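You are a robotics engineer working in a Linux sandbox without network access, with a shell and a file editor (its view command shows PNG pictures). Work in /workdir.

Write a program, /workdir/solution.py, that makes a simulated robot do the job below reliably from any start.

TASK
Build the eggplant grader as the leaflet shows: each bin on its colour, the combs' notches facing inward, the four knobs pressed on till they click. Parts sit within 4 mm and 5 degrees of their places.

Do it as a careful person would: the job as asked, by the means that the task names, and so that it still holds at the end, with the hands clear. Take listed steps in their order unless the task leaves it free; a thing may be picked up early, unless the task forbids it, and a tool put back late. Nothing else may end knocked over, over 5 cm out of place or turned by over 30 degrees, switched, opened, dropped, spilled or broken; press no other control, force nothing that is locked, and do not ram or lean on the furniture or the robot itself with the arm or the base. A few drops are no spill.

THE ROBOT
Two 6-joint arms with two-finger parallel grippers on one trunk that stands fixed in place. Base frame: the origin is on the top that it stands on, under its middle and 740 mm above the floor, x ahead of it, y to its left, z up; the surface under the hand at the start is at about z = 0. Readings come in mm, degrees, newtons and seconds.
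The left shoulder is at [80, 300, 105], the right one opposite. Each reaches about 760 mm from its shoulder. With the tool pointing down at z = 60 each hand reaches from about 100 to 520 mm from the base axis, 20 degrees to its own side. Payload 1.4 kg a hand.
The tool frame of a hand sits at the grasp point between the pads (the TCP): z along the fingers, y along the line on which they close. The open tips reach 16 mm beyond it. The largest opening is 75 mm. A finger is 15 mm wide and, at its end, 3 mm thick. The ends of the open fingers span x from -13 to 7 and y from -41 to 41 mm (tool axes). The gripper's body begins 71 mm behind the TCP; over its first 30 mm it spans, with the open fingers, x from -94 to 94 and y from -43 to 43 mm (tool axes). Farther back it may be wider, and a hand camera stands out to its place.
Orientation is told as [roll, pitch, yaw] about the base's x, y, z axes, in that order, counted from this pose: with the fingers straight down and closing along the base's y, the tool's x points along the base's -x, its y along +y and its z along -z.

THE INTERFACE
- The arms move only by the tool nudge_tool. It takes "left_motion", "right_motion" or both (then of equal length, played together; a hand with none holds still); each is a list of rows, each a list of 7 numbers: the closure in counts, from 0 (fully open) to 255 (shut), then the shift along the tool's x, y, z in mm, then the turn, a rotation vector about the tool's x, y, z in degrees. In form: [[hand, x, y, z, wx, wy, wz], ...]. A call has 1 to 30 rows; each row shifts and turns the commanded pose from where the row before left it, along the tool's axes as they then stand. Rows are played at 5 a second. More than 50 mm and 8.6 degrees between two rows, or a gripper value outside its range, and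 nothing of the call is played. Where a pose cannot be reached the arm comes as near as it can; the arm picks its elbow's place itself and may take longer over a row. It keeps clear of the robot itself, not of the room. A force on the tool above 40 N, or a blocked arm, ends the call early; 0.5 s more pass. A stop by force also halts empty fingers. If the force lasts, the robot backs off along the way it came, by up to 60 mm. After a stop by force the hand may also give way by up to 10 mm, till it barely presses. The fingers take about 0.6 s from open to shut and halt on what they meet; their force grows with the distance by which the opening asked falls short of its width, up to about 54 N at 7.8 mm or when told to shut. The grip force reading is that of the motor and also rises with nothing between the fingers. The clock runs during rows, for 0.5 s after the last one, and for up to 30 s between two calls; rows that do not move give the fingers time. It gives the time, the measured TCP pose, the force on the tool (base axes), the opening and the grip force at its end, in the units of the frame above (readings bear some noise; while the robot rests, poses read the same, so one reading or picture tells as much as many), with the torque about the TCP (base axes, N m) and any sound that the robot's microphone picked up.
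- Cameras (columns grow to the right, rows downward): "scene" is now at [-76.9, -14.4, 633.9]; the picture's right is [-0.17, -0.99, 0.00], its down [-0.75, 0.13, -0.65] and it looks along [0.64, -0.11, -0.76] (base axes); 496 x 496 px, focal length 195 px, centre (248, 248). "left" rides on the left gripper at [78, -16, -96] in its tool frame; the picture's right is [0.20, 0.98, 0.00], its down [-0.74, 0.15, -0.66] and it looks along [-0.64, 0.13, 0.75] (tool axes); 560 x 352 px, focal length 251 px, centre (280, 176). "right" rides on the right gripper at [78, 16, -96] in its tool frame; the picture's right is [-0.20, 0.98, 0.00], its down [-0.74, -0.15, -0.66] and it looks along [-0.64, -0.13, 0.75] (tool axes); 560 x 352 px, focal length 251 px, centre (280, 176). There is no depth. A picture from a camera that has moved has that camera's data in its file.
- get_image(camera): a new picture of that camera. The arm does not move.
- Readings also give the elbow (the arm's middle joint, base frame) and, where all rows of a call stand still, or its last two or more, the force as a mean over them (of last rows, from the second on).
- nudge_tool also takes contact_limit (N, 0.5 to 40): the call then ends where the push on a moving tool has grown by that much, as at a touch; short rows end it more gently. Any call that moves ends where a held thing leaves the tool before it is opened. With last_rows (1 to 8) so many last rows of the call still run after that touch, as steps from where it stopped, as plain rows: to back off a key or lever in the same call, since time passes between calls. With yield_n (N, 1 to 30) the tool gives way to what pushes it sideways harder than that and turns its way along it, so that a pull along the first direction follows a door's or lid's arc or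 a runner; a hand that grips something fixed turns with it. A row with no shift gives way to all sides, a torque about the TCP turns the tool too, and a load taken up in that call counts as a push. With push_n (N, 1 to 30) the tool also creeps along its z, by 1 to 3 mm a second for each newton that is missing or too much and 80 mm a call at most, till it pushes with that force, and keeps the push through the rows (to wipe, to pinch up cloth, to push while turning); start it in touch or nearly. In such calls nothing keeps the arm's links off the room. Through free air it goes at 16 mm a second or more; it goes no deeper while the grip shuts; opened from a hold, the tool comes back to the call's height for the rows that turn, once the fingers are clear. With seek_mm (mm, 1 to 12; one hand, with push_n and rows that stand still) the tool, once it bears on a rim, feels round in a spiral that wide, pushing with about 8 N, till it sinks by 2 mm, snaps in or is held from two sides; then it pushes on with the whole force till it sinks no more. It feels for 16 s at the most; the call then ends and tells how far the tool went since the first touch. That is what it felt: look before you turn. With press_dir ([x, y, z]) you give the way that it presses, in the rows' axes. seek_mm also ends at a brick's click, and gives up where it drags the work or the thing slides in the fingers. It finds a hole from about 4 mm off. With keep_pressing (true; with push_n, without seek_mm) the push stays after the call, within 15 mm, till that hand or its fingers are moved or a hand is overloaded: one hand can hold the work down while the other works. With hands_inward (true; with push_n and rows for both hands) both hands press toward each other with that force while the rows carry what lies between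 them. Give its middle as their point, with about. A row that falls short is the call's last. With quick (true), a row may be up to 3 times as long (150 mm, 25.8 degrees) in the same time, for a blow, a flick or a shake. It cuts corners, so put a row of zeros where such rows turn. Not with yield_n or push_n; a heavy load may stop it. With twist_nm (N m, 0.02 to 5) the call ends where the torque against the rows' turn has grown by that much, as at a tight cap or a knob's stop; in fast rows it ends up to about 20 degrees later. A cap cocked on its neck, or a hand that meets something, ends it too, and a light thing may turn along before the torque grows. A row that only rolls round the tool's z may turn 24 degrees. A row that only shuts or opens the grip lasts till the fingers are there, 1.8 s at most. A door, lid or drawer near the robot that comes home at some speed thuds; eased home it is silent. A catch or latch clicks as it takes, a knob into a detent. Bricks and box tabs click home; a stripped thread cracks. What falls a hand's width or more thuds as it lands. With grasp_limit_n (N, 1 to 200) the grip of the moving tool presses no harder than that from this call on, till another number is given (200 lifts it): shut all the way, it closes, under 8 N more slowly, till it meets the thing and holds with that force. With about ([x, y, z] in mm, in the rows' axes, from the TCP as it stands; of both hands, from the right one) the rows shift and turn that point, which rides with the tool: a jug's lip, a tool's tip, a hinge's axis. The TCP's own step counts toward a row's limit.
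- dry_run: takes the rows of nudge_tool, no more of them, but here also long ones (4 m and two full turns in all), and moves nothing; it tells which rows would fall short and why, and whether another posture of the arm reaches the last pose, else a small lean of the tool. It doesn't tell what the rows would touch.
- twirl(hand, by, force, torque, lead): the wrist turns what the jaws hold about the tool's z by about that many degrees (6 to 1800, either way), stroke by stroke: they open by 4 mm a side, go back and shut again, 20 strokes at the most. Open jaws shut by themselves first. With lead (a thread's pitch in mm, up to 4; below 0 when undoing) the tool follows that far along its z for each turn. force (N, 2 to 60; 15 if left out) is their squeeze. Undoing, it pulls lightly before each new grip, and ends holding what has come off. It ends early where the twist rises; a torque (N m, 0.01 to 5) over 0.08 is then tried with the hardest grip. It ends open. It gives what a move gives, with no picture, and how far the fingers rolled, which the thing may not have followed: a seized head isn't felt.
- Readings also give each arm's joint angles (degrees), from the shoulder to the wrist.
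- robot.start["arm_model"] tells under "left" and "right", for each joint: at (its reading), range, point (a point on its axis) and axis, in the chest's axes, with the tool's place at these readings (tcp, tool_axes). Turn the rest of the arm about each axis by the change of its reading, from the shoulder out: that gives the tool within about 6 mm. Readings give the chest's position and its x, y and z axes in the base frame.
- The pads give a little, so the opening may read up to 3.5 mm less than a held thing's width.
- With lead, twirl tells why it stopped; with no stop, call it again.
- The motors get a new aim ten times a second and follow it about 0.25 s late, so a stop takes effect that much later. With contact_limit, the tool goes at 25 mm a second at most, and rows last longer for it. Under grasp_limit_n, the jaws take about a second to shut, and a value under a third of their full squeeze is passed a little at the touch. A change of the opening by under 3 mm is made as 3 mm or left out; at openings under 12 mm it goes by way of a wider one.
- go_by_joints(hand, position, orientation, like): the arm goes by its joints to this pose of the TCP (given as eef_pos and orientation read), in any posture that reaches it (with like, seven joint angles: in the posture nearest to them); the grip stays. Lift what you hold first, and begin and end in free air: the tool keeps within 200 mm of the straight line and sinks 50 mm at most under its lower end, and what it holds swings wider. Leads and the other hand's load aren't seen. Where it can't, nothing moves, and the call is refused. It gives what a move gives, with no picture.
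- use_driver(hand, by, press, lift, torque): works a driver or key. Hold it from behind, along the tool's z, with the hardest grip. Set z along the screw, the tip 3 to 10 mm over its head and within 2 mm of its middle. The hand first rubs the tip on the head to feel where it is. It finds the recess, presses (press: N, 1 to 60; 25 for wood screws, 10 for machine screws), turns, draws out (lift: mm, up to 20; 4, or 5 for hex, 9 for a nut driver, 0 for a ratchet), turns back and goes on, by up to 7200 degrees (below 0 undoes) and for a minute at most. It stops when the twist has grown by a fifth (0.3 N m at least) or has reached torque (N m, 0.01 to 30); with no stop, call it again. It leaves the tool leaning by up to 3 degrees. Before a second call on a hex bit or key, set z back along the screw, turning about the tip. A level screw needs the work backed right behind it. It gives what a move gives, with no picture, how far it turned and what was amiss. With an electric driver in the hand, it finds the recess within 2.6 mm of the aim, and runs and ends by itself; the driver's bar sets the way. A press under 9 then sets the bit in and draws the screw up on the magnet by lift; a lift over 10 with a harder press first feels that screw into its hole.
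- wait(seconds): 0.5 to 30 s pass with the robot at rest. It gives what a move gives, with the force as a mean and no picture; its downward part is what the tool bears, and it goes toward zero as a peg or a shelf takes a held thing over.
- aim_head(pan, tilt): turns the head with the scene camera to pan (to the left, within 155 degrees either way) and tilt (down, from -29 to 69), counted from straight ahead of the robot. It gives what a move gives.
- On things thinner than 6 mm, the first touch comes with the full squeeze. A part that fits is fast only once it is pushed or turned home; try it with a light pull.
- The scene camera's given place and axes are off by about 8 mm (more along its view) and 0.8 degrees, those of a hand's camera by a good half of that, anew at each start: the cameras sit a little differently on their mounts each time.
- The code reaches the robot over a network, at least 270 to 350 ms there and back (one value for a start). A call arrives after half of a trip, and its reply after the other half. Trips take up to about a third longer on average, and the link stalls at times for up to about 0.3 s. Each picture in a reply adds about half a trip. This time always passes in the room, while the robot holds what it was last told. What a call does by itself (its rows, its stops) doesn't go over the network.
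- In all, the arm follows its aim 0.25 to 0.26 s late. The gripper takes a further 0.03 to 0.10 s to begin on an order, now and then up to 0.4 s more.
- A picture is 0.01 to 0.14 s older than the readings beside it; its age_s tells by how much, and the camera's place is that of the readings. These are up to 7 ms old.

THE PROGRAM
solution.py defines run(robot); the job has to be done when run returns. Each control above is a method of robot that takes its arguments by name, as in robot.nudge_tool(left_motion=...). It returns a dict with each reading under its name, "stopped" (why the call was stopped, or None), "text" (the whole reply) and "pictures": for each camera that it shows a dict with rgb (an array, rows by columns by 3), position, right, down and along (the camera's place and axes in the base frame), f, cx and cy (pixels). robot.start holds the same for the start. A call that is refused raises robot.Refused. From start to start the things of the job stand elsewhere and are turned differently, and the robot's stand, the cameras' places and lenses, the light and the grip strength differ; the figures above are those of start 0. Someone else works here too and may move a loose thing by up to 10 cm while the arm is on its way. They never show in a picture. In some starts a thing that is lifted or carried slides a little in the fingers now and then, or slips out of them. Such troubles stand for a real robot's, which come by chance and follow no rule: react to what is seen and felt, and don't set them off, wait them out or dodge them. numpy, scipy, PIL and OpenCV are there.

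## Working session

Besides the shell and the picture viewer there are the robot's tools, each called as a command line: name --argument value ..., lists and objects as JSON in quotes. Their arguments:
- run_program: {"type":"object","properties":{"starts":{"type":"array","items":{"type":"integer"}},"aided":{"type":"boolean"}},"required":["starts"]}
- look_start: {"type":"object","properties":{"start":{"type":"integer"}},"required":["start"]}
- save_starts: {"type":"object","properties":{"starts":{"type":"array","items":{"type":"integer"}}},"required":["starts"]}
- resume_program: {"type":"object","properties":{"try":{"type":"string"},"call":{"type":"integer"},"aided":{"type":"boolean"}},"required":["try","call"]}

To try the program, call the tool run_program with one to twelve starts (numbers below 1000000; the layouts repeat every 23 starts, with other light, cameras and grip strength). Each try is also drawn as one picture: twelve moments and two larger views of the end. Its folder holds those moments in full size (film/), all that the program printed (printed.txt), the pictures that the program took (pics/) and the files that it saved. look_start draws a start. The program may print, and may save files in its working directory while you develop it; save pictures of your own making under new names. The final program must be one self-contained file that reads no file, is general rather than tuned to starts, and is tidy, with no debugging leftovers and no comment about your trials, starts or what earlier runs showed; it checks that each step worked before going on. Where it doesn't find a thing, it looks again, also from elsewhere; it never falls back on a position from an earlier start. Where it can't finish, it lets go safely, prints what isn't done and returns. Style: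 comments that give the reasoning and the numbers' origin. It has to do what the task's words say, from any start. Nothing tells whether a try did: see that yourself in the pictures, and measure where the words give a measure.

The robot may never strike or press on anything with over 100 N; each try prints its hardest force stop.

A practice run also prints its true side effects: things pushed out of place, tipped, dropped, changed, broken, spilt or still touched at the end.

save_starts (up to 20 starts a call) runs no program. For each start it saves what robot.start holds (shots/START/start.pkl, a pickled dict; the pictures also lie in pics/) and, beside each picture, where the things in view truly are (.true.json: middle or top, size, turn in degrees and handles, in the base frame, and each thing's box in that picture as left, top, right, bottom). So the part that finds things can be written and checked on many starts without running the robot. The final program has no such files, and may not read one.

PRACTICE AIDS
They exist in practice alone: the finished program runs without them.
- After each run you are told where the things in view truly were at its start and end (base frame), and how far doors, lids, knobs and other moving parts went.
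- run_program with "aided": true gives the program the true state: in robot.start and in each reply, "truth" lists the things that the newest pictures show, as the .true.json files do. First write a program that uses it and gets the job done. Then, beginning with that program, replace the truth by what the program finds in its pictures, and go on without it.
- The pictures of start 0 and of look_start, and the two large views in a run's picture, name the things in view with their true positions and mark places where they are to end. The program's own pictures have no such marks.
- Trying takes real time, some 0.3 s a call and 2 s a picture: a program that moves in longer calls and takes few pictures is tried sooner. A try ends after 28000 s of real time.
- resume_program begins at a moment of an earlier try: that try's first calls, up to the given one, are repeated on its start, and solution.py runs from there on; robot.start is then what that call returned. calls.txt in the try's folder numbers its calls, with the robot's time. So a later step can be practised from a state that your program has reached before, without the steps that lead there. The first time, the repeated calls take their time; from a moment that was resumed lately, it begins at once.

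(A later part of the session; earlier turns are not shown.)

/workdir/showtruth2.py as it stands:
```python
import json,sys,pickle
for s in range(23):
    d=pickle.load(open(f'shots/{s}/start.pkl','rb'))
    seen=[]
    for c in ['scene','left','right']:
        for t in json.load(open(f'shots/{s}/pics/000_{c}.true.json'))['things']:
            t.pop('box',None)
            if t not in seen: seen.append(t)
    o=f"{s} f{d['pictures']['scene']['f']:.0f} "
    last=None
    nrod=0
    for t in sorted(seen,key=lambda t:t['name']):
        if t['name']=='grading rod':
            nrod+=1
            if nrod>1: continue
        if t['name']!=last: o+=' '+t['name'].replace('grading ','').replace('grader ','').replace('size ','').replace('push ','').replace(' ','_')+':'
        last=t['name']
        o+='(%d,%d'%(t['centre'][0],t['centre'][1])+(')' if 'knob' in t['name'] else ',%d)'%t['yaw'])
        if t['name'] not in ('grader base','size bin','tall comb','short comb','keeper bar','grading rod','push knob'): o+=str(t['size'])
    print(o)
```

```bash
cd /workdir && cat dev/p30_vision.py
```

```text
# ---------------------------------------------------------------------------
# Pictures: colours, edges, and fitting shapes to them
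# ---------------------------------------------------------------------------

# A colour is told by log(R/G) and log(B/G) against the grey of the room.  Light and shade change
# how far out it lies there, but hardly its direction.
# paint: (direction in degrees, its spread, least and greatest distance from grey)
HUES = {"wood": (-60, 11, 0.22, 0.75), "yellow": (-82, 8, 0.65, 9), "orange": (-51, 9, 0.68, 9),
        "red": (-8, 15, 0.45, 9), "blue": (130, 22, 0.3, 9), "green": (-146, 20, 0.3, 9),
        "brown": (-50, 25, 0.1, 0.6)}
GREY_REACH = 0.2             # greys lie within this distance of the room's grey
POINT_NOISE = 0.5            # pixels: scatter of a point on an edge
EDGE_NOISE = 0.2             # pixels: error that all points of an edge share
UNSEEN_MARK = 0.2            # a hidden mark scores more than one that is seen to be missing


def ramp(x, low, high):
    return np.clip((x - low) / (high - low), 0.0, 1.0)


class Picture:
    """A picture with its camera."""

    def __init__(self, data):
        self.rgb = np.asarray(data["rgb"], np.float32)
        self.height, self.width = self.rgb.shape[:2]
        self.f = data["f"]
        self.centre = np.array([data["cx"], data["cy"]]) - 0.5      # pixel middles are at halves
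        axes = np.array([data["right"], data["down"], data["along"]]).T
        self.camera = pose(data["position"], Rotation.from_matrix(axes).as_matrix())
        pixels = self.rgb[::3, ::3].reshape(-1, 3)
        level = pixels.max(1)
        greys = pixels[(np.ptp(pixels, axis=1) < 0.22 * level) & (level > 70) & (level < 235)]
        grey = np.median(greys if len(greys) > 200 else pixels, axis=0)
        self.balance = grey[1] / grey
        self.grey = grey[1]

    def project(self, points):
        """Pixels of points given in the camera's axes."""
        return self.centre + self.f * points[..., :2] / np.maximum(points[..., 2:], 1e-3)

    def rays(self, pixels):
        pixels = np.asarray(pixels, float)
        return np.concatenate([(pixels - self.centre) / self.f, np.ones_like(pixels[..., :1])], -1)

    def silhouette(self, corners):
        """Polygon that a convex solid covers; corners behind the camera are drawn in front of it."""
        pixels = self.project(np.maximum(corners, [-np.inf, -np.inf, 8]))
        return cv2.convexHull(np.round(pixels).astype(np.int32))

    def inside(self, pixels, border=2):
        return ((pixels >= border) & (pixels <= [self.width - 1 - border, self.height - 1 - border])).all(-1)

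    def colours(self, pixels):
        flat_pixels = pixels.reshape(len(pixels), -1, 2).astype(np.float32)
        values = cv2.remap(self.rgb, flat_pixels[..., 0], flat_pixels[..., 1], cv2.INTER_CUBIC,
                           borderMode=cv2.BORDER_REPLICATE)
        return np.maximum(values, 0).reshape(pixels.shape[:-1] + (3,))

    def like(self, paint, colours=None):
        """How well colours (default: all pixels) fit a paint, from 0 to 1."""
        c = (self.rgb if colours is None else colours) * self.balance + 4.0
        a, b = np.log(c[..., 0] / c[..., 1]), np.log(c[..., 2] / c[..., 1])
        strength = np.hypot(a, b)
        if paint in HUES:
            hue, spread, least, most = HUES[paint]
            off = wrap(np.degrees(np.arctan2(b, a)) - hue) / spread
            return (np.exp(-0.5 * off ** 4) * ramp(strength, 0.7 * least, 1.1 * least)
                    * ramp(strength, 1.3 * most, 0.95 * most))
        fit = ramp(strength, 1.7 * GREY_REACH, 0.8 * GREY_REACH)
        light = c[..., 1] / self.grey
        if paint in ("black", "robot"):
            return fit * ramp(light, 0.95, 0.65)
        return fit * ramp(light, 0.25, 0.45)

    def standing_out(self, paint):
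        """A map that is higher by about 1 on that paint than on the table beside it."""
        if paint in HUES:
            return self.like(paint)
        # Things are lighter or darker than the table by a factor of e ** 0.4 or more.
        light = np.log(self.rgb.mean(2) + 8) / 0.4
        colourful = np.max([self.like(hue) for hue in HUES if hue != "brown"], 0)
        return (-light if paint == "black" else light) - 1.5 * colourful


class Outline:
    """The points on the edges of bodies that a camera should see."""

    SPACING = 5.0                # pixels between points along an edge

    def __init__(self, picture, bodies, wanted, balls):
        """bodies: [(shape, pose in the camera)]; wanted: their numbers; balls: what else hides."""
        self.picture = picture
        self._sample(bodies, wanted)
        self._keep(~behind_balls(self.points, balls))
        self._drop_hidden(bodies)
        _, edge, counts = np.unique(self.body * 1000 + self.edge, return_inverse=True, return_counts=True)
        self.fellows = counts[edge]
        # Shading shifts all points of an edge alike, so a long edge is worth less than their sum.
        self.variance = POINT_NOISE ** 2 + self.fellows * EDGE_NOISE ** 2

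    def _keep(self, rows):
        for name in ("body", "edge", "local", "points", "pixels", "across"):
            setattr(self, name, getattr(self, name)[rows])

    def _sample(self, bodies, wanted):
        pic, columns = self.picture, []
        for number in wanted:
            shape, T = bodies[number]
            edges = shape.outline(inv(T)[:3, 3])
            ends = apply(T, edges)
            # Steps that look equally long from where each edge is nearest
            nearest = np.maximum(ends[..., 2].min(1), 0.5 * ends[..., 2].mean(1)).clip(40)
            length = np.linalg.norm(ends[:, 1] - ends[:, 0], axis=1) * pic.f / nearest
            on_screen = np.linalg.norm(np.diff(pic.project(ends), axis=1)[:, 0], axis=1)
            counts = np.maximum(np.minimum(length, on_screen) / self.SPACING, 1).astype(int)
            edge = np.repeat(np.arange(len(edges)), counts)
            share = (np.arange(len(edge)) - np.repeat(np.cumsum(counts) - counts, counts) + 0.5) / counts[edge]
            step = edges[edge, 1] - edges[edge, 0]
            local = edges[edge, 0] + share[:, None] * step
            columns.append((np.full(len(edge), number), edge, local, apply(T, local),
                            apply(T, local + 0.1 * unit(step))))
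        self.body, self.edge, self.local, self.points, ahead = map(np.concatenate, zip(*columns))
        self.pixels = pic.project(self.points)
        along = unit(pic.project(ahead) - self.pixels)
        self.across = np.c_[-along[:, 1], along[:, 0]]
        self._keep((self.points[:, 2] > 20) & pic.inside(self.pixels, 4))

    def _drop_hidden(self, bodies):
        """Keep points in plain view where the paint, the face or the depth changes across the edge."""
        n = len(self.pixels)
        offsets = np.array([0.0, -1.2, 1.2, -4.0, 4.0])
        rays = self.picture.rays(self.pixels + offsets[:, None, None] * self.across)
        depth, paint, normal, owner = (v.reshape((5, n) + v.shape[1:]) for v in cast(bodies, rays.reshape(-1, 3)))
        z = self.points[:, 2]
        in_view = depth[0] > z - 1.5 - 0.004 * z
        # Something else in front and close by may lie a little off where it is believed to be.
        in_view &= ~((owner[1:] != self.body) & (depth[1:] < z - 15)).any(0)
        with np.errstate(invalid="ignore"):
            changes = ((paint[1] != paint[2]) | ((normal[1] * normal[2]).sum(1) < 0.85)
                       | (np.abs(depth[1] - depth[2]) > 25))
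        rows = in_view & changes & ((owner[1] == self.body) | (owner[2] == self.body))
        self.sides = paint[1:3, rows]
        self._keep(rows)

    def offsets(self, poses):
        """How far across its edge each point has moved with the bodies at these poses (pixels)."""
        T = np.asarray(poses)[self.body]
        points = np.einsum("nij,nj->ni", T[:, :3, :3], self.local) + T[:, :3, 3]
        return ((self.picture.project(points) - self.pixels) * self.across).sum(1)

    def information(self, rows, frame):
        """What those points tell about a common shift (mm) and turn (degrees) in frame's axes."""
        p, across = self.points[rows], self.across[rows]
        slope = np.c_[across, -(across * p[:, :2]).sum(1) / p[:, 2]] * self.picture.f / p[:, 2:]
        slope = slope @ frame[:3, :3]
        J = np.c_[slope, np.radians(np.cross(apply(inv(frame), p), slope))]
        return J.T @ (J / self.variance[rows, None])


class Matches(Outline):
    """Those points, each with the picture's edges that it may be."""

    CHOICES = 3

    def search(self, reach):
        """Find the steps in colour across each point, and rate them by the colours on both sides."""
        pic, n = self.picture, len(self.pixels)
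        self.found = np.zeros((n, self.CHOICES))
        self.quality = np.zeros((n, self.CHOICES))
        if n == 0:
            return
        s = np.arange(-reach - 4, reach + 4.01, 0.5)
        along = np.c_[self.across[:, 1], -self.across[:, 0]]
        grid = (self.pixels[:, None, None] + s[None, :, None, None] * self.across[:, None, None]
                + np.array([-1.6, -0.8, 0, 0.8, 1.6])[None, None, :, None] * along[:, None, None])
        profile = pic.colours(grid).mean(2)
        slope = np.linalg.norm(gaussian_filter1d(profile, 1.5, axis=1, order=1), axis=2) * 2
        smooth = gaussian_filter1d(profile, 1.2, axis=1)
        side = [np.roll(smooth, 4, 1), np.roll(smooth, -4, 1)]        # 2 px before and beyond
        fits = np.ones((2, 2) + slope.shape)                          # [paint's side, colour's side]
        for k in range(2):
            for number in np.unique(self.sides[k]):
                rows = self.sides[k] == number
                for j in range(2):
                    fits[k, j, rows] = pic.like(PAINTS[number], side[j][rows])
        # What is believed to be table may be any other thing in the room.
        floor = np.where(self.sides == PAINT["table"], 0.3, 0.05)[..., None]
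        rating = np.maximum(fits[0, 0], floor[0]) * np.maximum(fits[1, 1], floor[1])
        vivid = np.isin(self.sides, [PAINT[p] for p in HUES if p != "brown"])
        differ = self.sides[0] != self.sides[1]
        for k in range(2):
            rows = differ & vivid[k]
            rating[rows] *= 1 - 0.9 * fits[k, 1 - k, rows]
        dark = np.isin(self.sides, [PAINT["black"], PAINT["robot"]])
        rising = np.sign(side[1].sum(2) - side[0].sum(2))
        rating[rising * (dark[0].astype(int) - dark[1])[:, None] < 0] *= 0.1
        contrast = slope / (smooth.mean(2) + 40)
        rating *= ramp(contrast, 0.012, 0.1)
        left, right = np.roll(slope, 1, 1), np.roll(slope, -1, 1)
        peak = (slope > left) & (slope >= right) & (np.abs(s) <= reach) & pic.inside(grid[:, :, 2])
        place = s + 0.25 * (right - left) / np.maximum(2 * slope - left - right, 1e-6)
        rating = np.where(peak, rating, 0)
        best = np.argsort(-rating, axis=1)[:, :self.CHOICES]
        self.quality = np.take_along_axis(rating, best, 1)
        self.found = np.take_along_axis(np.where(peak, place, 0), best, 1)

    def assign(self, offsets, blur):
        """The likeliest offset of each point, and how sure it is that it has found its edge."""
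        odds = self.quality * np.exp(-0.5 * ((self.found - offsets[:, None]) / blur[:, None]) ** 2)
        total = odds.sum(1)
        return (odds * self.found).sum(1) / np.maximum(total, 1e-12), total / (total + 0.08)


class Fit:
    """Parameters w, each of unit spread beforehand, that lay bodies on the edges in a picture.

    place(w) gives the poses of all shapes in the camera; wanted are the numbers of those that count.
    Each point first takes any edge within blur pixels, or its own uncertainty; then ever nearer ones.
    """

    FINAL_BLUR = 0.8

    def __init__(self, picture, shapes, wanted, balls, place, size, blur):
        w = np.zeros(size)
        for count in range(4):
            matches = Matches(picture, list(zip(shapes, place(w))), wanted, balls)
            J = jacobian(lambda v: matches.offsets(place(v)), w)
            leeway = 1 + 2.5 * np.linalg.norm(J, axis=1)
            blur = min(blur, leeway.max(initial=1))
            fine = blur < 1.5
            matches.search(int(2 * blur) + 2)
            for _ in range(4):
                now = matches.offsets(place(w))
                aim, sure = matches.assign(now, np.minimum(blur, leeway))
                weight = sure / np.maximum(matches.variance, (0.6 * np.minimum(blur, leeway)) ** 2)
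                H = J.T @ (J * weight[:, None]) + np.eye(size)
                w = w + np.linalg.solve(H, J.T @ (weight * (aim - now)) - w)
                blur = max(0.75 * blur, self.FINAL_BLUR)
            if fine and count:
                break
        self.w, self.cov, self.matches = w, np.linalg.inv(H), matches
        self.sure = matches.assign(matches.offsets(place(w)), np.ones(len(J)))[1]

    def support(self, bodies):
        """How many points of these bodies were in view, and what share of their edges was found.

        Short edges count nearly as much as long ones: only they show a slide along the long ones.
        """
        rows = np.isin(self.matches.body, bodies)
        weight = self.matches.fellows[rows] ** -0.6
        return int(rows.sum()), float(weight @ self.sure[rows] / max(weight.sum(), 1e-9))


def jacobian(function, x, step=1e-3):
    y = function(x)
    return np.array([(function(x + step * e) - y) / step for e in np.eye(len(x))]).T.reshape(len(y), len(x))


def search(picture, camera, marks, hidden, area, grain, period):
    """The likeliest level poses (score, x, y, yaw) of a thing with these marks, best first.

    The picture is laid on level planes at the marks' heights.  Where all heights of a mark show its
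    paint, there is the thing's footprint, from whichever side it is seen.  hidden(paint, height)
    masks pixels that tell nothing; area is ((x from, to), (y from, to)); period is that of its yaw.
    """
    points = np.array([mark[2:] for mark in marks], float)
    radius = np.linalg.norm(points, axis=2).max()
    pad = int(radius / grain) + 2
    xs, ys = (np.arange(a - pad * grain, b + (pad + 1) * grain, grain) for a, b in area)
    plane = np.stack(np.meshgrid(xs, ys, 0.0, indexing="ij"), -1)[:, :, 0]
    maps = {}
    for paint, heights in {mark[:2] for mark in marks}:
        values = np.where(hidden(paint, min(heights)), np.nan, picture.standing_out(paint)).astype(np.float32)
        layers = []
        for z in heights:
            seen = apply(inv(camera), plane + z * UP)
            pixels = np.where(seen[..., 2:] > 30, picture.project(seen), -9).astype(np.float32)
            layers.append(cv2.remap(values, pixels[..., 0], pixels[..., 1], cv2.INTER_LINEAR, borderValue=np.nan))
        maps[paint, heights] = np.fmin.reduce(layers)
    size = len(xs) - 2 * pad, len(ys) - 2 * pad
    best, best_yaw = np.full(size, -1.0, np.float32), np.zeros(size)
    for yaw in np.linspace(0, period, int(np.radians(period) * radius / (1.4 * grain)) + 1, endpoint=False):
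        steps = np.round(points @ rot("z", yaw)[:2, :2].T / grain).astype(int) + pad
        score = np.zeros(size, np.float32)
        for mark, pair in zip(marks, steps):
            on, beside = (maps[mark[:2]][i:i + size[0], j:j + size[1]] for i, j in pair)
            contrast = np.clip(on - beside, -0.3, 1)
            score += np.where(np.isnan(contrast), UNSEEN_MARK, contrast)
        best_yaw[score > best] = yaw
        best = np.maximum(best, score)
    best /= len(marks)
    peaks = []
    for _ in range(3):
        i, j = np.unravel_index(best.argmax(), size)
        peaks.append((float(best[i, j]), xs[i + pad], ys[j + pad], best_yaw[i, j]))
        cv2.circle(best, (int(j), int(i)), int(20 / grain), -1.0, -1)
    return peaks
```

```bash
cd /workdir && cat dev/p40_belief.py dev/p50_arm.py
```

```text
# ---------------------------------------------------------------------------
# What is believed: one Kalman filter over the arms' errors and the things' poses
# ---------------------------------------------------------------------------

class GiveUp(Exception):
    """A step cannot be done."""


class Belief:
    """Mean x and covariance P.  Functions of x come with the entries that they use."""

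    def __init__(self):
        self.x, self.P = np.zeros(0), np.zeros((0, 0))

    def add(self, spread):
        block = len(self.x) + np.arange(len(spread))
        self.x = np.r_[self.x, np.zeros(len(spread))]
        self.P = block_diag(self.P, np.diag(np.square(spread)))
        return block

    def loosen(self, block, spread):
        self.P[block, block] += np.square(spread)

    def fade(self, block, keep, spread):
        """Forget all but a share of what is known beyond the block's usual spread."""
        self.x[block] *= keep
        self.P[block] *= keep
        self.P[:, block] *= keep
        self.loosen(block, np.sqrt(1 - keep ** 2) * np.asarray(spread))

    def slopes(self, function, used):
        def of_used(values):
            x = self.x.copy()
            x[used] = values
            return function(x)

        A = np.zeros((len(function(self.x)), len(self.x)))
        A[:, used] = jacobian(of_used, self.x[used])
        return A

    def covariance(self, function, used):
        A = self.slopes(function, used)
        return A @ self.P @ A.T

    def directions(self, function, used):
        """Columns D such that x + D w, with w of unit spread, covers all that function can tell."""
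        A = self.slopes(function, used)
        values, vectors = np.linalg.eigh(A @ self.P @ A.T)
        return self.P @ A.T @ vectors[:, values > 1e-5] / np.sqrt(values[values > 1e-5])

    def take(self, D, w, cov):
        self.x = self.x + D @ w
        self.P = self.P - D @ (np.eye(len(w)) - cov) @ D.T

    def require(self, function, used):
        """Learn that function(x) is 0, give or take 1."""
        D = self.directions(function, used)
        w = np.zeros(D.shape[1])
        for _ in range(3):
            J = jacobian(lambda v: function(self.x + D @ v), w)
            H = J.T @ J + np.eye(len(w))
            w = w - np.linalg.solve(H, J.T @ function(self.x + D @ w) + w)
        self.take(D, w, np.linalg.inv(H))


def spread(across, up, tilt, yaw):
    """Spreads of a pose (mm, degrees) for a parent whose z is up."""
    return np.array([across, across, up, tilt, tilt, yaw], float)


def difference(A, B):
    """Shift and turn from pose B to pose A, along the axes that both are given in."""
    return np.r_[A[:3, 3] - B[:3, 3], rotvec(A[:3, :3] @ B[:3, :3].T)]


class Thing:
    """Something whose pose is believed relative to its parent: a thing, a hand, or the table (None)."""

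    def __init__(self, belief, name, shape, grain=4.0, period=180.0):
        self.belief, self.name, self.shape = belief, name, shape
        self.grain, self.period = grain, period      # step of a search for it; its yaw's period
        self.block = belief.add(np.zeros(6))
        self.parent = self.anchor = None
        self.seen = False                            # whether the newest picture showed it there
        self.missed = False                          # whether a picture showed that it is not there

    def found(self):
        return self.anchor is not None and (not isinstance(self.parent, Thing) or self.parent.found())

    def relative(self, x=None):
        v = (self.belief.x if x is None else x)[self.block]
        return pose(self.anchor[:3, 3] + v[:3], turn(v[3:]) @ self.anchor[:3, :3])

    def pose(self, x=None):
        return self.parent.pose(x) @ self.relative(x) if self.parent else self.relative(x)

    def used(self):
        return np.r_[self.block, self.parent.used()] if self.parent else self.block

    def put(self, parent, T, unsure):
        self.parent, self.anchor = parent, T
        self.belief.fade(self.block, 0.0, unsure)

    def attach(self, parent, turned=np.eye(4)):
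        """Change the parent (and the own axes, for ones that look alike), keeping what is known."""
        def relative(x):
            return (inv(parent.pose(x)) if parent else np.eye(4)) @ self.pose(x) @ turned

        belief, anchor = self.belief, relative(self.belief.x)
        F = np.eye(len(belief.x))
        F[self.block] = belief.slopes(lambda x: difference(relative(x), anchor), uses(self, parent))
        belief.P = F @ belief.P @ F.T
        belief.x[self.block] = 0
        self.parent, self.anchor = parent, anchor

    def loosen(self, unsure):
        self.belief.loosen(self.block, unsure)

    def rests_at(self, height):
        """Learn that it stands level on its parent."""
        def off(x):
            T = self.relative(x)
            return np.r_[(T[2, 3] - height) / 0.15, T[:2, 2] / np.radians(0.1)]

        self.belief.require(off, self.block)


def uses(*owners):
    return np.unique(np.concatenate([owner.used() for owner in owners if owner]))


class Head:
    """The scene camera."""

    name = "scene"

    def __init__(self, belief, start):
        self.belief = belief
        self.picture = Picture(start["pictures"]["scene"])
        self.mount = belief.add([6, 6, 9, 0.8, 0.8, 0.8])          # as the interface tells
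        self.play = belief.add(np.zeros(6))

    def camera(self, x=None):
        x = self.belief.x if x is None else x
        return self.picture.camera @ twist(x[self.mount] + x[self.play])

    def used(self):
        return np.r_[self.mount, self.play]

    def shake(self, share=1.0):
        self.belief.fade(self.play, 0.0, share * np.array([1, 1, 1, 0.2, 0.2, 0.2]))


# ---------------------------------------------------------------------------
# An arm: where its tool truly is, and how to get it somewhere
# ---------------------------------------------------------------------------

# The true joint angles differ from the read ones (degrees; from pictures of a known board) by
JOINT_OFFSET = [2.0, 2.0, 2.0, 3.0, 2.5, 3.0]        # a fixed amount,
SAG = np.array([0, 0.07, 0.4, 0.5, 0.5, 0.5])        # this much for each N m of weight,
DRIFT = np.array([0.15, 0.15, 0.2, 0.25, 0.2, 0.25])  # a rest that changes with the posture,
PLAY = np.array([0.12, 0.03, 0.03, 0.04, 0.06, 0.08])  # and backlash, anew after each move.
LINK_MASSES = (1.4, 1.0, 0.5, 0.9)                   # kg: upper arm, forearm, wrist, hand
FRICTION_LAG = [0.2, 0.35, 0.35, 0.4, 0.3, 0.3]      # degrees that a joint trails its command
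SLIP = np.array([1, 0.1, 1, 0.2, 1, 0.2])            # a held thing slides along the pads (tool axes)


def weight_moments(hand, q):
    """Moment of the arm's own weight about each joint (N m)."""
    T, points, axes = chain(hand, q)
    centres = [points[1:3].mean(0), points[2:4].mean(0), points[3], apply(T, (-44, 0, -110))]
    moments = np.zeros(6)
    for centre, mass, last in zip(centres, LINK_MASSES, (1, 2, 3, 5)):
        about = np.cross(centre - points, -9.81e-3 * mass * UP)
        moments[:last + 1] += (about * axes).sum(1)[:last + 1]
    return moments


class Arm:
    """Joint angles are the true ones unless they are called read."""

    def __init__(self, robot, belief, hand, on_reply):
        self.robot, self.belief, self.name, self.on_reply = robot, belief, hand, on_reply
        self.picture = Picture(robot.start["pictures"][hand])
        self.command = read_pose(robot.start, hand)
        self.command_known = False
        self.given_mount = inv(self.command) @ self.picture.camera
        self.read = read_joints(robot.start, hand)
        self.closure = 0
        self.held = None
        self.offset = belief.add(JOINT_OFFSET)
        self.sag = belief.add(0.5 * SAG + 0.02)
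        self.drift = belief.add(DRIFT)
        self.play = belief.add(PLAY)
        self.tool = belief.add([0.7, 0.7, 1.5, 0.15, 0.15, 0.15])
        self.mount = belief.add([3, 3, 6, 0.5, 0.5, 0.5])        # as the interface tells
        self.lead = np.zeros(6)                                  # what the command needs on top
        self.lag = np.array(FRICTION_LAG)
        self.note(robot.start)

    # --- where it is

    def note(self, reading):
        read = ik(self.name, read_pose(reading, self.name))      # finer than the angles' own reading
        if np.isnan(read).any():
            read = read_joints(reading, self.name)
        moved = np.abs(read - self.read).max()
        if moved > 0.2:
            self.belief.fade(self.drift, np.exp(-(moved / 40) ** 1.5), DRIFT)
            self.belief.fade(self.play, np.exp(-moved), PLAY)
            if self.held:
                self.held.loosen(SLIP * min(0.08 + 0.02 * moved, 0.6))
        self.read, self.moments = read, weight_moments(self.name, read)
        self.width = reading[self.name + "_width"]
        self.force = np.array(reading[self.name + "_wrist_force"], float)

    def error(self, x, moments):
        return x[self.offset] + x[self.drift] + x[self.play] + (SAG + x[self.sag]) * moments

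    def joints(self, x=None):
        return self.read + self.error(self.belief.x if x is None else x, self.moments)

    def flange(self, x=None):
        return twist((self.belief.x if x is None else x)[self.tool])

    def pose(self, x=None):
        return fk(self.name, self.joints(x)) @ self.flange(x)

    def lens(self, x=None):
        """The camera in the tool's axes."""
        return self.given_mount @ twist((self.belief.x if x is None else x)[self.mount])

    def camera(self, x=None):
        return self.pose(x) @ self.lens(x)

    def used(self):
        return np.r_[self.offset, self.sag, self.drift, self.play, self.tool, self.mount]

    def shake(self, share=1.0):
        self.belief.loosen(self.drift, share * DRIFT)

    def solve(self, T):
        return ik(self.name, T @ inv(self.flange()))

    def opening(self):
        return round(float(self.width))

    def balls(self):
        """Balls that cover the arm as it stands, in the base frame: links first, fingers last."""
        hand = hand_balls(self.name, self.opening())
        return np.r_[link_balls(*chain(self.name, self.joints())[1:]),
                     np.c_[apply(self.pose(), hand[:, :3]), hand[:, 3]]]

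    # --- moving

    def _send(self, rows, **options):
        """Play rows; false if they were cut short, when the command is where the tool stopped."""
        for first in range(0, len(rows), 30):
            reply = self.robot.nudge_tool(**{self.name + "_motion": rows[first:first + 30]}, **options)
            self.on_reply(reply)
            self.told = reply["text"]
            if reply["stopped"] or "out of reach" in reply["text"]:
                self.command, self.command_known = read_pose(reply, self.name), False
                return False
        return True

    def _row(self, step=np.eye(4)):
        return [self.closure] + untwist(step).tolist()

    def _follow(self, path, **options):
        """Lead the joints along a path, ahead of it by what friction and weight hold them back."""
        rows, before = [], self.joints()
        for q in path:
            read = q - self.error(self.belief.x, weight_moments(self.name, q))
            way = np.tanh((q - before) / 0.1)
            before = np.clip(before, q - 0.5, q + 0.5)
            start, self.command = self.command, fk(self.name, read + self.lead + self.lag * way)
            shift, angle = gap(start, self.command)
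            count = int(max(shift / 45, angle / 8)) + 1          # a row may have 50 mm and 8.6 degrees
            poses = [blend(start, self.command, k / count) for k in range(count + 1)]
            rows += [self._row(inv(a) @ b) for a, b in zip(poses, poses[1:])]
        return self._send(rows + [self._row()] * 2, **options), read - self.read, way

    def _learn(self, short, way):
        if np.abs(short).max() < 3:
            self.lead += 0.45 * short
            self.lag = np.clip(self.lag + 0.1 * short * way, 0.1, 1.2)

    def _fix_command(self):
        """Rows are steps from the command, so it has to be known; go_by_joints sets it outright."""
        angles = Rotation.from_matrix(self.command[:3, :3] @ DOWN).as_euler("xyz", degrees=True)
        try:
            self.on_reply(self.robot.go_by_joints(hand=self.name, position=self.command[:3, 3].tolist(),
                                                  orientation=angles.tolist()))
            self.command_known = True
        except self.robot.Refused:
            pass

    def run_through(self, corners):
        """Go along straight lines in joint space, through free air."""
        if not self.command_known and len(corners) and self.pose()[2, 3] > 60:
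            self._fix_command()
        path, start = [], self.joints()
        for end in corners:
            # Gently off and gently to rest, so that the arm doesn't cut corners or shake its load
            count = int(np.ceil(1.4 * max(sweep(self.name, start, end) / 36, np.abs(end - start).max() / 7)))
            shares = 0.5 - 0.5 * np.cos(np.pi * np.arange(1, count + 2) / (count + 1))
            path += [start + s * (end - start) for s in shares]
            start = end
        done, short, way = self._follow(path)
        if done:
            self._learn(short, way)
        return done

    def go(self, T, step=10.0, free=True, **options):
        """Take the tool straight to T, by step mm a row.  Unless free, it may be held back."""
        start = self.pose()
        shift, angle = gap(start, T)
        count = int(max(shift / step, angle * 4 / step)) + 1
        path = self.solve(np.array([blend(start, T, k / count) for k in range(1, count + 1)]))
        if joint_room(path).min() < -3:
            return False
        done, short, way = self._follow(path, **options)
        if done and free:
            self._learn(short, way)
        return done

    def settle(self, T, within, tries=4):
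        """Go to T, and again while friction leaves the tool farther off than within (mm)."""
        for _ in range(tries):
            if not self.go(T):
                return False
            shift, angle = gap(self.pose(), T)
            if max(shift, 1.5 * angle) < within:
                break
        return True

    def open_to(self, opening):
        closure = int(round(255 * (1 - opening / FULL_OPENING)))
        if closure != self.closure:
            self.closure = closure
            self._send([self._row()] * 3)


def sweep(hand, a, b):
    """About how far the tool, or what it holds, goes between two sets of joint angles (mm)."""
    T = fk(hand, np.linspace(a, b, 6))
    return sum(shift + 1.5 * angle for shift, angle in map(gap, T, T[1:]))
```

```bash
cd /workdir && cat dev/p60_world.py dev/load.py dev/draw.py dev/t_find.py mont.py; python3 showtruth2.py | head -80
```

```text
# ---------------------------------------------------------------------------
# The world: looking at things, finding them, and keeping clear of them
# ---------------------------------------------------------------------------

TABLE_AREA = ((0, 760), (-720, 580))       # where things are searched for
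FREE_AREA = ((-330, 640), (-570, 570))     # clear of walls; more is known to be where things lie
FOUND_SCORE = 0.42                         # of a search; a plain view scores 0.7 and more
GOOD_SHARE = 0.55                          # of a thing's edges; a plain view shows 0.7 and more
LOOK_ALIKE = {"white": ("white", "steel"), "steel": ("white", "steel"), "black": ("black", "brown")}


class World:
    def __init__(self, robot):
        self.robot = robot
        self.belief = Belief()
        self.head = Head(self.belief, robot.start)
        self.arms = [Arm(robot, self.belief, hand, self.note) for hand in HANDS]
        self.things = []
        self.stand = stand_shape()
        self.free_area = np.array(FREE_AREA, float)
        self.random = np.random.default_rng(0)

    def note(self, reply):
        for arm in self.arms:
            arm.note(reply)

    def other(self, arm):
        return self.arms[arm is self.arms[0]]

    def known(self):
        return [thing for thing in self.things if thing.found()]

    def family(self, thing):
        return [thing] + [t for child in self.things if child.parent is thing for t in self.family(child)]

    def save(self):
        return self.belief.x.copy(), self.belief.P.copy(), [(t.parent, t.anchor) for t in self.things]

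    def restore(self, saved):
        self.belief.x, self.belief.P = saved[0].copy(), saved[1].copy()
        for thing, (parent, anchor) in zip(self.things, saved[2]):
            thing.parent, thing.anchor = parent, anchor

    # --- looking

    def snap(self, eye):
        reply = self.robot.get_image(camera=eye.name)
        self.note(reply)
        eye.picture = Picture(reply["pictures"][eye.name])

    def _shapes(self):
        return [t.shape for t in self.known()] + [gripper_shape(arm.opening()) for arm in self.arms] + [self.stand]

    def _poses(self, x=None):
        return np.array([owner.pose(x) for owner in self.known() + self.arms] + [np.eye(4)])

    def _blinds(self, eye, camera):
        """The balls of the arms (up to the hands' bodies) that hide things from a camera."""
        balls = np.concatenate([arm.balls()[:15 if arm is eye else 22] for arm in self.arms])
        balls[:, :3] = apply(inv(camera), balls[:, :3])
        return balls[np.linalg.norm(balls[:, :3], axis=1) > balls[:, 3] + 10]

    def outline(self, eye, things):
        camera, known = eye.camera(), self.known()
        return Outline(eye.picture, list(zip(self._shapes(), inv(camera) @ self._poses())),
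                       [known.index(t) for t in things], self._blinds(eye, camera))

    def measure(self, eye, things, blur=12.0):
        """Fit things to the eye's picture and believe it.  Gives support(things), as of a Fit."""
        belief, known = self.belief, self.known()
        wanted = [known.index(t) for t in things]
        poses = self._poses()

        def place(x):
            for number, thing in zip(wanted, things):
                poses[number] = thing.pose(x)
            if eye in self.arms:
                poses[len(known) + self.arms.index(eye)] = eye.pose(x)
            return inv(eye.camera(x)) @ poses

        before = place(belief.x)
        D = belief.directions(lambda x: np.concatenate([difference(*pair) for pair in
                                                        zip(place(x)[wanted], before[wanted])]), uses(eye, *things))
        fit = Fit(eye.picture, self._shapes(), wanted, self._blinds(eye, eye.camera()),
                  lambda w: place(belief.x + D @ w), D.shape[1], blur)
        belief.take(D, fit.w, fit.cov)
        return lambda some: fit.support([known.index(t) for t in some])

    def look(self, eye):
        self.snap(eye)
        self.study(eye)

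    def study(self, eye):
        """Learn from the eye's picture about all things in it, and notice those that have moved."""
        known = self.known()
        counts = np.bincount(self.outline(eye, known).body, minlength=len(known))
        for thing in known:
            thing.seen = False
        things = [t for t, count in zip(known, counts) if count >= 10]
        if not things:
            return
        saved = self.save()
        support = self.measure(eye, things)
        if support(things)[1] < GOOD_SHARE:        # perhaps it is the camera that is elsewhere
            first = self.save()
            self.restore(saved)
            eye.shake(4)
            shaken, second = self.save(), self.measure(eye, things)
            if second(things)[1] > support(things)[1] + 0.1:
                support, saved = second, shaken
            else:
                self.restore(first)
        doubtful = [t for t in things if support([t])[1] < GOOD_SHARE]
        if doubtful:
            self.restore(saved)
            if len(doubtful) < len(things):
                self.measure(eye, [t for t in things if t not in doubtful])
        for thing in things:
            count, share = support([thing])
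            if thing in doubtful and count >= 10:
                share = self._look_closer(eye, thing)
            thing.seen = share > 0.45 and count >= 10
            thing.missed = share < 0.3 and count >= 20 or thing.missed and not thing.seen

    def _look_closer(self, eye, thing):
        """Try whether a thing has slipped or been moved.  Gives the share of its edges found."""
        saved = self.save()
        share, best = self.measure(eye, [thing])([thing])[1], self.save()
        if share > GOOD_SHARE:
            return share
        self.restore(saved)
        thing.loosen(5 * SLIP if thing.parent in self.arms else spread(4, 3, 2, 2) if thing.parent else spread(5, 0, 0, 3))
        moved = self.measure(eye, [thing])([thing])[1]
        if moved > max(share + 0.15, 0.5):
            return moved
        self.restore(saved)
        if not thing.parent and self.find(eye, thing, reach=150, share=max(share + 0.2, GOOD_SHARE)):
            return GOOD_SHARE
        self.restore(best if share > 0.4 else saved)
        return share

    def _hidden(self, eye, family):
        """Gives hidden(paint, height): the pixels where other things may hide or mimic such a mark."""
        picture, to_camera = eye.picture, inv(eye.camera())
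        robot = np.zeros((picture.height, picture.width), np.uint8)
        for ball in self._blinds(eye, eye.camera()):
            if ball[2] > ball[3] / 2:
                cv2.fillConvexPoly(robot, picture.silhouette(ball[:3] + ball[3] * BALL_CORNERS), 1)
        owners = self.known() + [None] * 3
        solids = [(owner, PAINTS[paint], apply(T, corners))
                  for owner, shape, T in zip(owners, self._shapes(), self._poses()) if owner not in family
                  for corners, paint in zip(shape.corners, shape.paints)]

        def hidden(paint, height):
            mask = robot.copy()
            for owner, other, corners in solids:
                if owner is None or other in LOOK_ALIKE.get(paint, (paint,)) or corners[:, 2].max() > height + 15:
                    seen = apply(to_camera, corners)
                    if seen[:, 2].max() > 10:
                        cv2.fillConvexPoly(mask, picture.silhouette(seen), 1)
            return cv2.dilate(mask, np.ones((5, 5), np.uint8)) > 0

        return hidden

    def candidates(self, eye, thing, reach=None):
        """Search the eye's picture for a thing on the table, with what lies on it: [(score, pose)]."""
        marks = list(thing.shape.marks)
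        for child in self.things:
            if child.parent is thing:
                T = child.relative()
                marks += [(paint, tuple(round(z + T[2, 3]) for z in heights),
                           *apply(T, [(*on, 0), (*beside, 0)])[:, :2]) for paint, heights, on, beside in child.shape.marks]
        height = -thing.shape.low[2]
        marks = [(paint, tuple(z + height for z in heights), *rest) for paint, heights, *rest in marks]
        area = [(c - reach, c + reach) for c in thing.pose()[:2, 3]] if reach else TABLE_AREA
        peaks = search(eye.picture, eye.camera(), marks, self._hidden(eye, self.family(thing)), area,
                       thing.grain, thing.period)
        return [(score, flat(x, y, yaw, height)) for score, x, y, yaw in peaks]

    def find(self, eye, thing, reach=None, share=0.45):
        """Search for a thing, and believe a place where enough of its edges are found."""
        saved = self.save()
        for score, T in self.candidates(eye, thing, reach):
            if score < FOUND_SCORE:
                break
            thing.put(None, T, spread(15, 0.1, 0.05, 6))
            size = eye.picture.f / np.linalg.norm(eye.camera()[:3, 3] - T[:3, 3])      # pixels a mm
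            family = [t for t in self.family(thing) if t.shape.edges]
            count, found = self.measure(eye, family, max(2.0, 1.5 * thing.grain * size))(family)
            if count >= 8 and found > share:
                thing.seen, thing.missed = True, False
                return True
            self.restore(saved)
        return False
import glob,pickle,json,sys,time
for f in sorted(glob.glob('/workdir/dev/p[0-9]*.py')): exec(compile(open(f).read(),f,'exec'))
exec(open('/workdir/dev/draw.py').read())
np.set_printoptions(precision=2,suppress=True,linewidth=190)
class Fake:
    class Refused(Exception): pass
    def __init__(s,n): s.start=pickle.load(open(f'/workdir/shots/{n}/start.pkl','rb'))
def truth(n):
    out={}
    for c in ('scene','left','right'):
        for t in json.load(open(f'/workdir/shots/{n}/pics/000_{c}.true.json'))['things']: out[t['name'],tuple(t['centre'])]=t
    return list(out.values())
def hcat(ims,cols=99):
    h=max(i.shape[0] for i in ims);w=max(i.shape[1] for i in ims);cols=min(cols,len(ims))
    M=np.zeros(((len(ims)+cols-1)//cols*h,cols*w,3),np.uint8)
    for k,i in enumerate(ims): M[k//cols*h:k//cols*h+i.shape[0],k%cols*w:k%cols*w+i.shape[1]]=i
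    return M
def overlay(world,eye,scale=2,balls=False):
    picture=eye.picture;known=world.known();C=eye.camera()
    im=cv2.resize(picture.rgb[...,::-1].astype(np.uint8),None,fx=scale,fy=scale,interpolation=cv2.INTER_CUBIC)
    want=[i for i,t in enumerate(known) if t.shape.edges]
    if not want: return im
    m=Matches(picture,list(zip(world._shapes(),inv(C)@world._poses())),want,world._blinds(eye,C));m.search(4)
    aim,sure=m.assign(np.zeros(len(m.pixels)),np.ones(len(m.pixels)))
    for p,a,w in zip(m.pixels,m.across,sure):
        t=np.array([a[1],-a[0]])*1.1
        ends=[tuple(np.round(((p+k*t+0.5)*scale-0.5)*16).astype(int)) for k in (-1,1)]
        cv2.line(im,*ends,(0,255,0) if w>0.5 else (255,0,255),1,cv2.LINE_AA,4)
    if balls:
        for b in world._blinds(eye,C):
            if b[2]>b[3]: cv2.polylines(im,[picture.silhouette(b[:3]+b[3]*BALL_CORNERS)*scale],True,(0,200,255))
    return im
exec(open('dev/load.py').read())
def make(w):
    def add(*a,**k):
        t=Thing(w.belief,*a,**k);w.things.append(t);return t
    add('leaflet',leaflet_shape(),6,360);add('base',base_shape(),6,360)
    for c in CELLS: add(c,bin_shape(c),5)
    r=add('rack',rack_shape(),3)
    for x in RACK_SLOTS: add('rod',rod_shape(),3).put(r,pose((x,0,RACK_HEIGHT)),[.7,2,.2,.1,.1,.3])
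    h=add('holder',holder_shape(),4,360)
    add('green',comb_shape('green'),4).put(h,flat(-27,0,0,8),[.8,2,.2,.2,.3,.4]);add('white',comb_shape('white'),4).put(h,flat(27,0,180,8),[.8,2,.2,.2,.3,.4])
    for k in range(2): add('keeper',keeper_shape(),3.5)
    for k in range(4): add('knob',knob_shape(),2.5,1)
out=[]
for s in map(int,sys.argv[1:]):
    w=World(Fake(s));make(w);T=truth(s);t0=time.time();line=[]
    for t in w.things:
        if t.parent: continue
        c=w.candidates(w.head,t);ok=w.find(w.head,t)
        p=t.pose() if ok else c[0][1]
        if t.name=='holder' and ok: p=w.things[12].pose()
        if t.name=='rack' and ok: p=w.things[8].pose()
        d=min(np.hypot(*(np.array(u['centre'][:2])-p[:2,3])) for u in T)
        line.append('%s%s %.2f/%.2f d%.0f'%('' if ok else '!',t.name[:4],c[0][0],c[1][0],d))
    print(s,'%.0fs'%(time.time()-t0),' '.join(line),flush=True)
    out.append(overlay(w,w.head,2,s==0)[200:800,60:960])
cv2.imwrite('v/a.png',hcat(out[:6],2))
import sys,cv2,numpy as np
# usage: mont.py out cols scale files...
out=sys.argv[1];cols=int(sys.argv[2]);sc=float(sys.argv[3]);fs=sys.argv[4:]
ims=[]
for f in fs:
    crop=None
    if '@' in f:
        f,c=f.split('@');crop=list(map(int,c.split(',')))
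    im=cv2.imread(f)
    if crop: im=im[crop[1]:crop[3],crop[0]:crop[2]]
    im=cv2.resize(im,None,fx=sc,fy=sc,interpolation=cv2.INTER_CUBIC if sc>1 else cv2.INTER_AREA)
    cv2.putText(im,'/'.join(f.split('/')[-3:]).replace('pics/','').replace('.png',''),(3,12),0,0.42,(0,255,255),1)
    ims.append(im)
h=max(i.shape[0] for i in ims);w=max(i.shape[1] for i in ims)
rows=(len(ims)+cols-1)//cols
M=np.zeros((rows*h,cols*w,3),np.uint8)
for k,i in enumerate(ims): M[k//cols*h:k//cols*h+i.shape[0],k%cols*w:k%cols*w+i.shape[1]]=i
cv2.imwrite(out,M)
0 f195  base:(340,-113,-90) rod:(522,238,176) keeper_bar:(291,252,-93)(228,321,79) knob:(490,-319)(240,-563)(489,-131) short_comb:(302,125,-82) bin:(221,-436,83)(313,-337,-99)(372,-554,-86)(535,-525,28) tall_comb:(294,179,-82)
1 f257  base:(327,-106,-96) rod:(552,236,-168) keeper_bar:(248,239,-102)(272,367,-131) knob:(501,-262)(625,-425)(502,-119) short_comb:(277,109,-90) bin:(245,-436,-83)(315,-338,-88)(156,-586,-20)(416,-444,-90) tall_comb:(277,163,-90)
2 f203  comb_holder:(303,146,-87)[100.0, 180.0, 22.0] base:(313,-98,-94) rod:(548,238,173) keeper_bar:(349,231,-86)(306,357,38) knob:(465,-348)(410,-324) short_comb:(304,119,-87) bin:(441,-473,-4)(213,-344,-81)(313,-545,172)(611,-484,21) tall_comb:(302,173,-87)
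3 f212  base:(363,-64,-89) rod:(507,316,165) keeper_bar:(247,330,-95)(402,375,-6) knob:(471,-329)(474,-268)(507,-175) short_comb:(330,160,-87) bin:(210,-381,-77)(318,-284,-86)(272,-534,79)(625,-414,130) tall_comb:(327,214,-87)
4 f208  base:(335,-107,-95) rod:(519,234,-177) keeper_bar:(280,255,-83)(295,385,-70) knob:(312,-424)(420,-539)(509,-188) short_comb:(339,131,-83) bin:(202,-417,-103)(301,-325,-89)(295,-506,-91)(585,-515,-154) tall_comb:(333,185,-83)
5 f189  base:(349,-101,-91) rod:(518,220,-173) keeper_bar:(339,343,70)(344,259,83) knob:(434,-378)(457,-310)(178,-66) short_comb:(320,133,-89) bin:(286,-411,-87)(278,-311,-90)(539,-557,-156)(261,-539,103) tall_comb:(319,187,-89)
6 f201  base:(309,-105,-89) rod:(497,284,164) keeper_bar:(328,234,-90)(335,369,-151) knob:(213,-535)(461,-41)(493,-228) short_comb:(311,115,-85) bin:(254,-433,-81)(215,-327,79)(466,-570,-151)(525,-433,-90) tall_comb:(306,169,-85)
7 f196  base:(341,-21,-88) rod:(498,325,-167) keeper_bar:(295,330,-83)(163,451,-122) knob:(461,-272)(363,-381)(416,-237) short_comb:(295,209,-87) bin:(242,-351,-90)(209,-273,89)(115,-482,-79)(478,-429,-100) tall_comb:(292,263,-87)
8 f253  base:(305,-102,-90) rod:(453,220,180) keeper_bar:(304,251,-84)(314,366,-78) knob:(369,-361)(384,-419)(409,-575) short_comb:(283,128,-83) bin:(218,-404,-87)(249,-318,-90)(317,-588,-3)(498,-463,-107) tall_comb:(276,182,-83)
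9 f186  base:(216,4,91) rod:(574,351,155) keeper_bar:(330,343,-90)(276,400,86) knob:(446,64)(383,65)(460,-264) short_comb:(280,229,-81) bin:(266,-319,-82)(282,-214,-87)(226,-468,118)(527,-414,154) tall_comb:(273,282,-81)
10 f233  base:(355,-102,-90) rod:(528,223,-168) keeper_bar:(313,231,-87)(295,338,86) knob:(204,-45)(501,-280)(510,-23) short_comb:(323,112,-83) bin:(295,-412,-89)(300,-336,-91)(524,-525,-101)(178,-558,-158) tall_comb:(317,166,-83)
11 f228  base:(320,-112,-156) rod:(542,248,175) keeper_bar:(225,248,-85)(323,329,-93) knob:(420,-504)(463,-365)(424,-328) short_comb:(309,109,-98) bin:(291,-403,-92)(300,-327,-90)(249,-570,-19)(574,-487,-84) tall_comb:(316,163,-98)
12 f189  base:(306,-101,-82) rod:(545,251,172) keeper_bar:(341,222,-93)(382,354,111) knob:(510,-352)(474,-60)(497,-511) short_comb:(330,116,-90) bin:(192,-431,-107)(256,-332,-91)(220,-579,124)(608,-486,-86) tall_comb:(330,170,-90)
13 f242  base:(353,-108,-84) rod:(523,262,176) keeper_bar:(228,260,-84)(285,382,54) knob:(544,-423)(386,-492)(474,-530) short_comb:(340,117,-81) bin:(248,-426,-95)(303,-338,-94)(220,-579,-149)(418,-425,-87) tall_comb:(332,170,-81)
14 f201  base:(355,-102,-90) rod:(506,224,-177) keeper_bar:(241,224,-85)(338,334,89) knob:(359,-427)(419,-320)(458,-382) short_comb:(336,102,-90) bin:(224,-416,-86)(290,-325,-83)(186,-545,49)(471,-458,-86) tall_comb:(336,156,-90)
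15 f188  base:(392,-107,-86) rod:(523,265,157) keeper_bar:(242,283,-84)(245,409,112) knob:(453,-348)(393,-413)(626,-398) short_comb:(239,140,-71) bin:(114,-478,-38)(278,-357,-101)(283,-512,27)(496,-523,-157) tall_comb:(222,191,-71)
16 f214  base:(355,-102,-90) rod:(501,226,-179) keeper_bar:(359,224,-93)(264,353,-36) knob:(397,-306)(562,-405)(492,-292) short_comb:(344,108,-86) bin:(300,-426,-90)(262,-332,-89)(289,-558,149)(529,-517,-180) tall_comb:(340,162,-86)
17 f217  base:(354,-98,-89) rod:(543,215,-154) keeper_bar:(316,373,-93)(259,319,-86) knob:(428,-414)(439,-339)(481,-565) short_comb:(264,106,-91) bin:(246,-459,93)(276,-366,-87)(308,-585,118)(536,-448,-92) tall_comb:(265,160,-91)
18 f238  base:(355,-102,-90) rod:(527,266,167) keeper_bar:(106,153,-88)(256,292,-117) knob:(504,-231)(132,-198)(424,-377) short_comb:(332,112,-94) bin:(270,-414,-91)(319,-311,-90)(266,-557,36)(473,-525,150) tall_comb:(336,166,-94)
19 f214  base:(339,-81,-90) rod:(484,271,-175) keeper_bar:(336,241,-85)(344,373,50) knob:(497,-189)(382,-429)(499,-85) short_comb:(304,129,-92) bin:(244,-442,-100)(372,-342,-101)(411,-582,-131)(553,-451,96) tall_comb:(306,183,-92)
20 f200  base:(355,-102,-90) rod:(534,276,157) keeper_bar:(342,247,-87)(303,372,35) knob:(509,-252)(446,-520)(142,-204) short_comb:(305,129,-84) bin:(286,-410,-97)(362,-321,-88)(182,-565,68)(560,-459,70) tall_comb:(299,182,-84)
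21 f238  base:(355,-102,-90) rod:(536,233,-167) keeper_bar:(229,355,-49)(387,356,152) knob:(202,-79)(517,-76)(126,-127) short_comb:(308,154,-91) bin:(269,-403,-89)(321,-318,-91)(385,-548,6)(542,-491,71) tall_comb:(309,208,-91)
22 f254  base:(328,-86,-91) rod:(521,242,-164) keeper_bar:(348,390,100)(287,309,-102) knob:(471,-296)(382,-395)(377,-446) short_comb:(300,157,-113) bin:(236,-415,-78)(256,-315,-90)(258,-566,-25)(561,-488,157) tall_comb:(322,207,-113)
```

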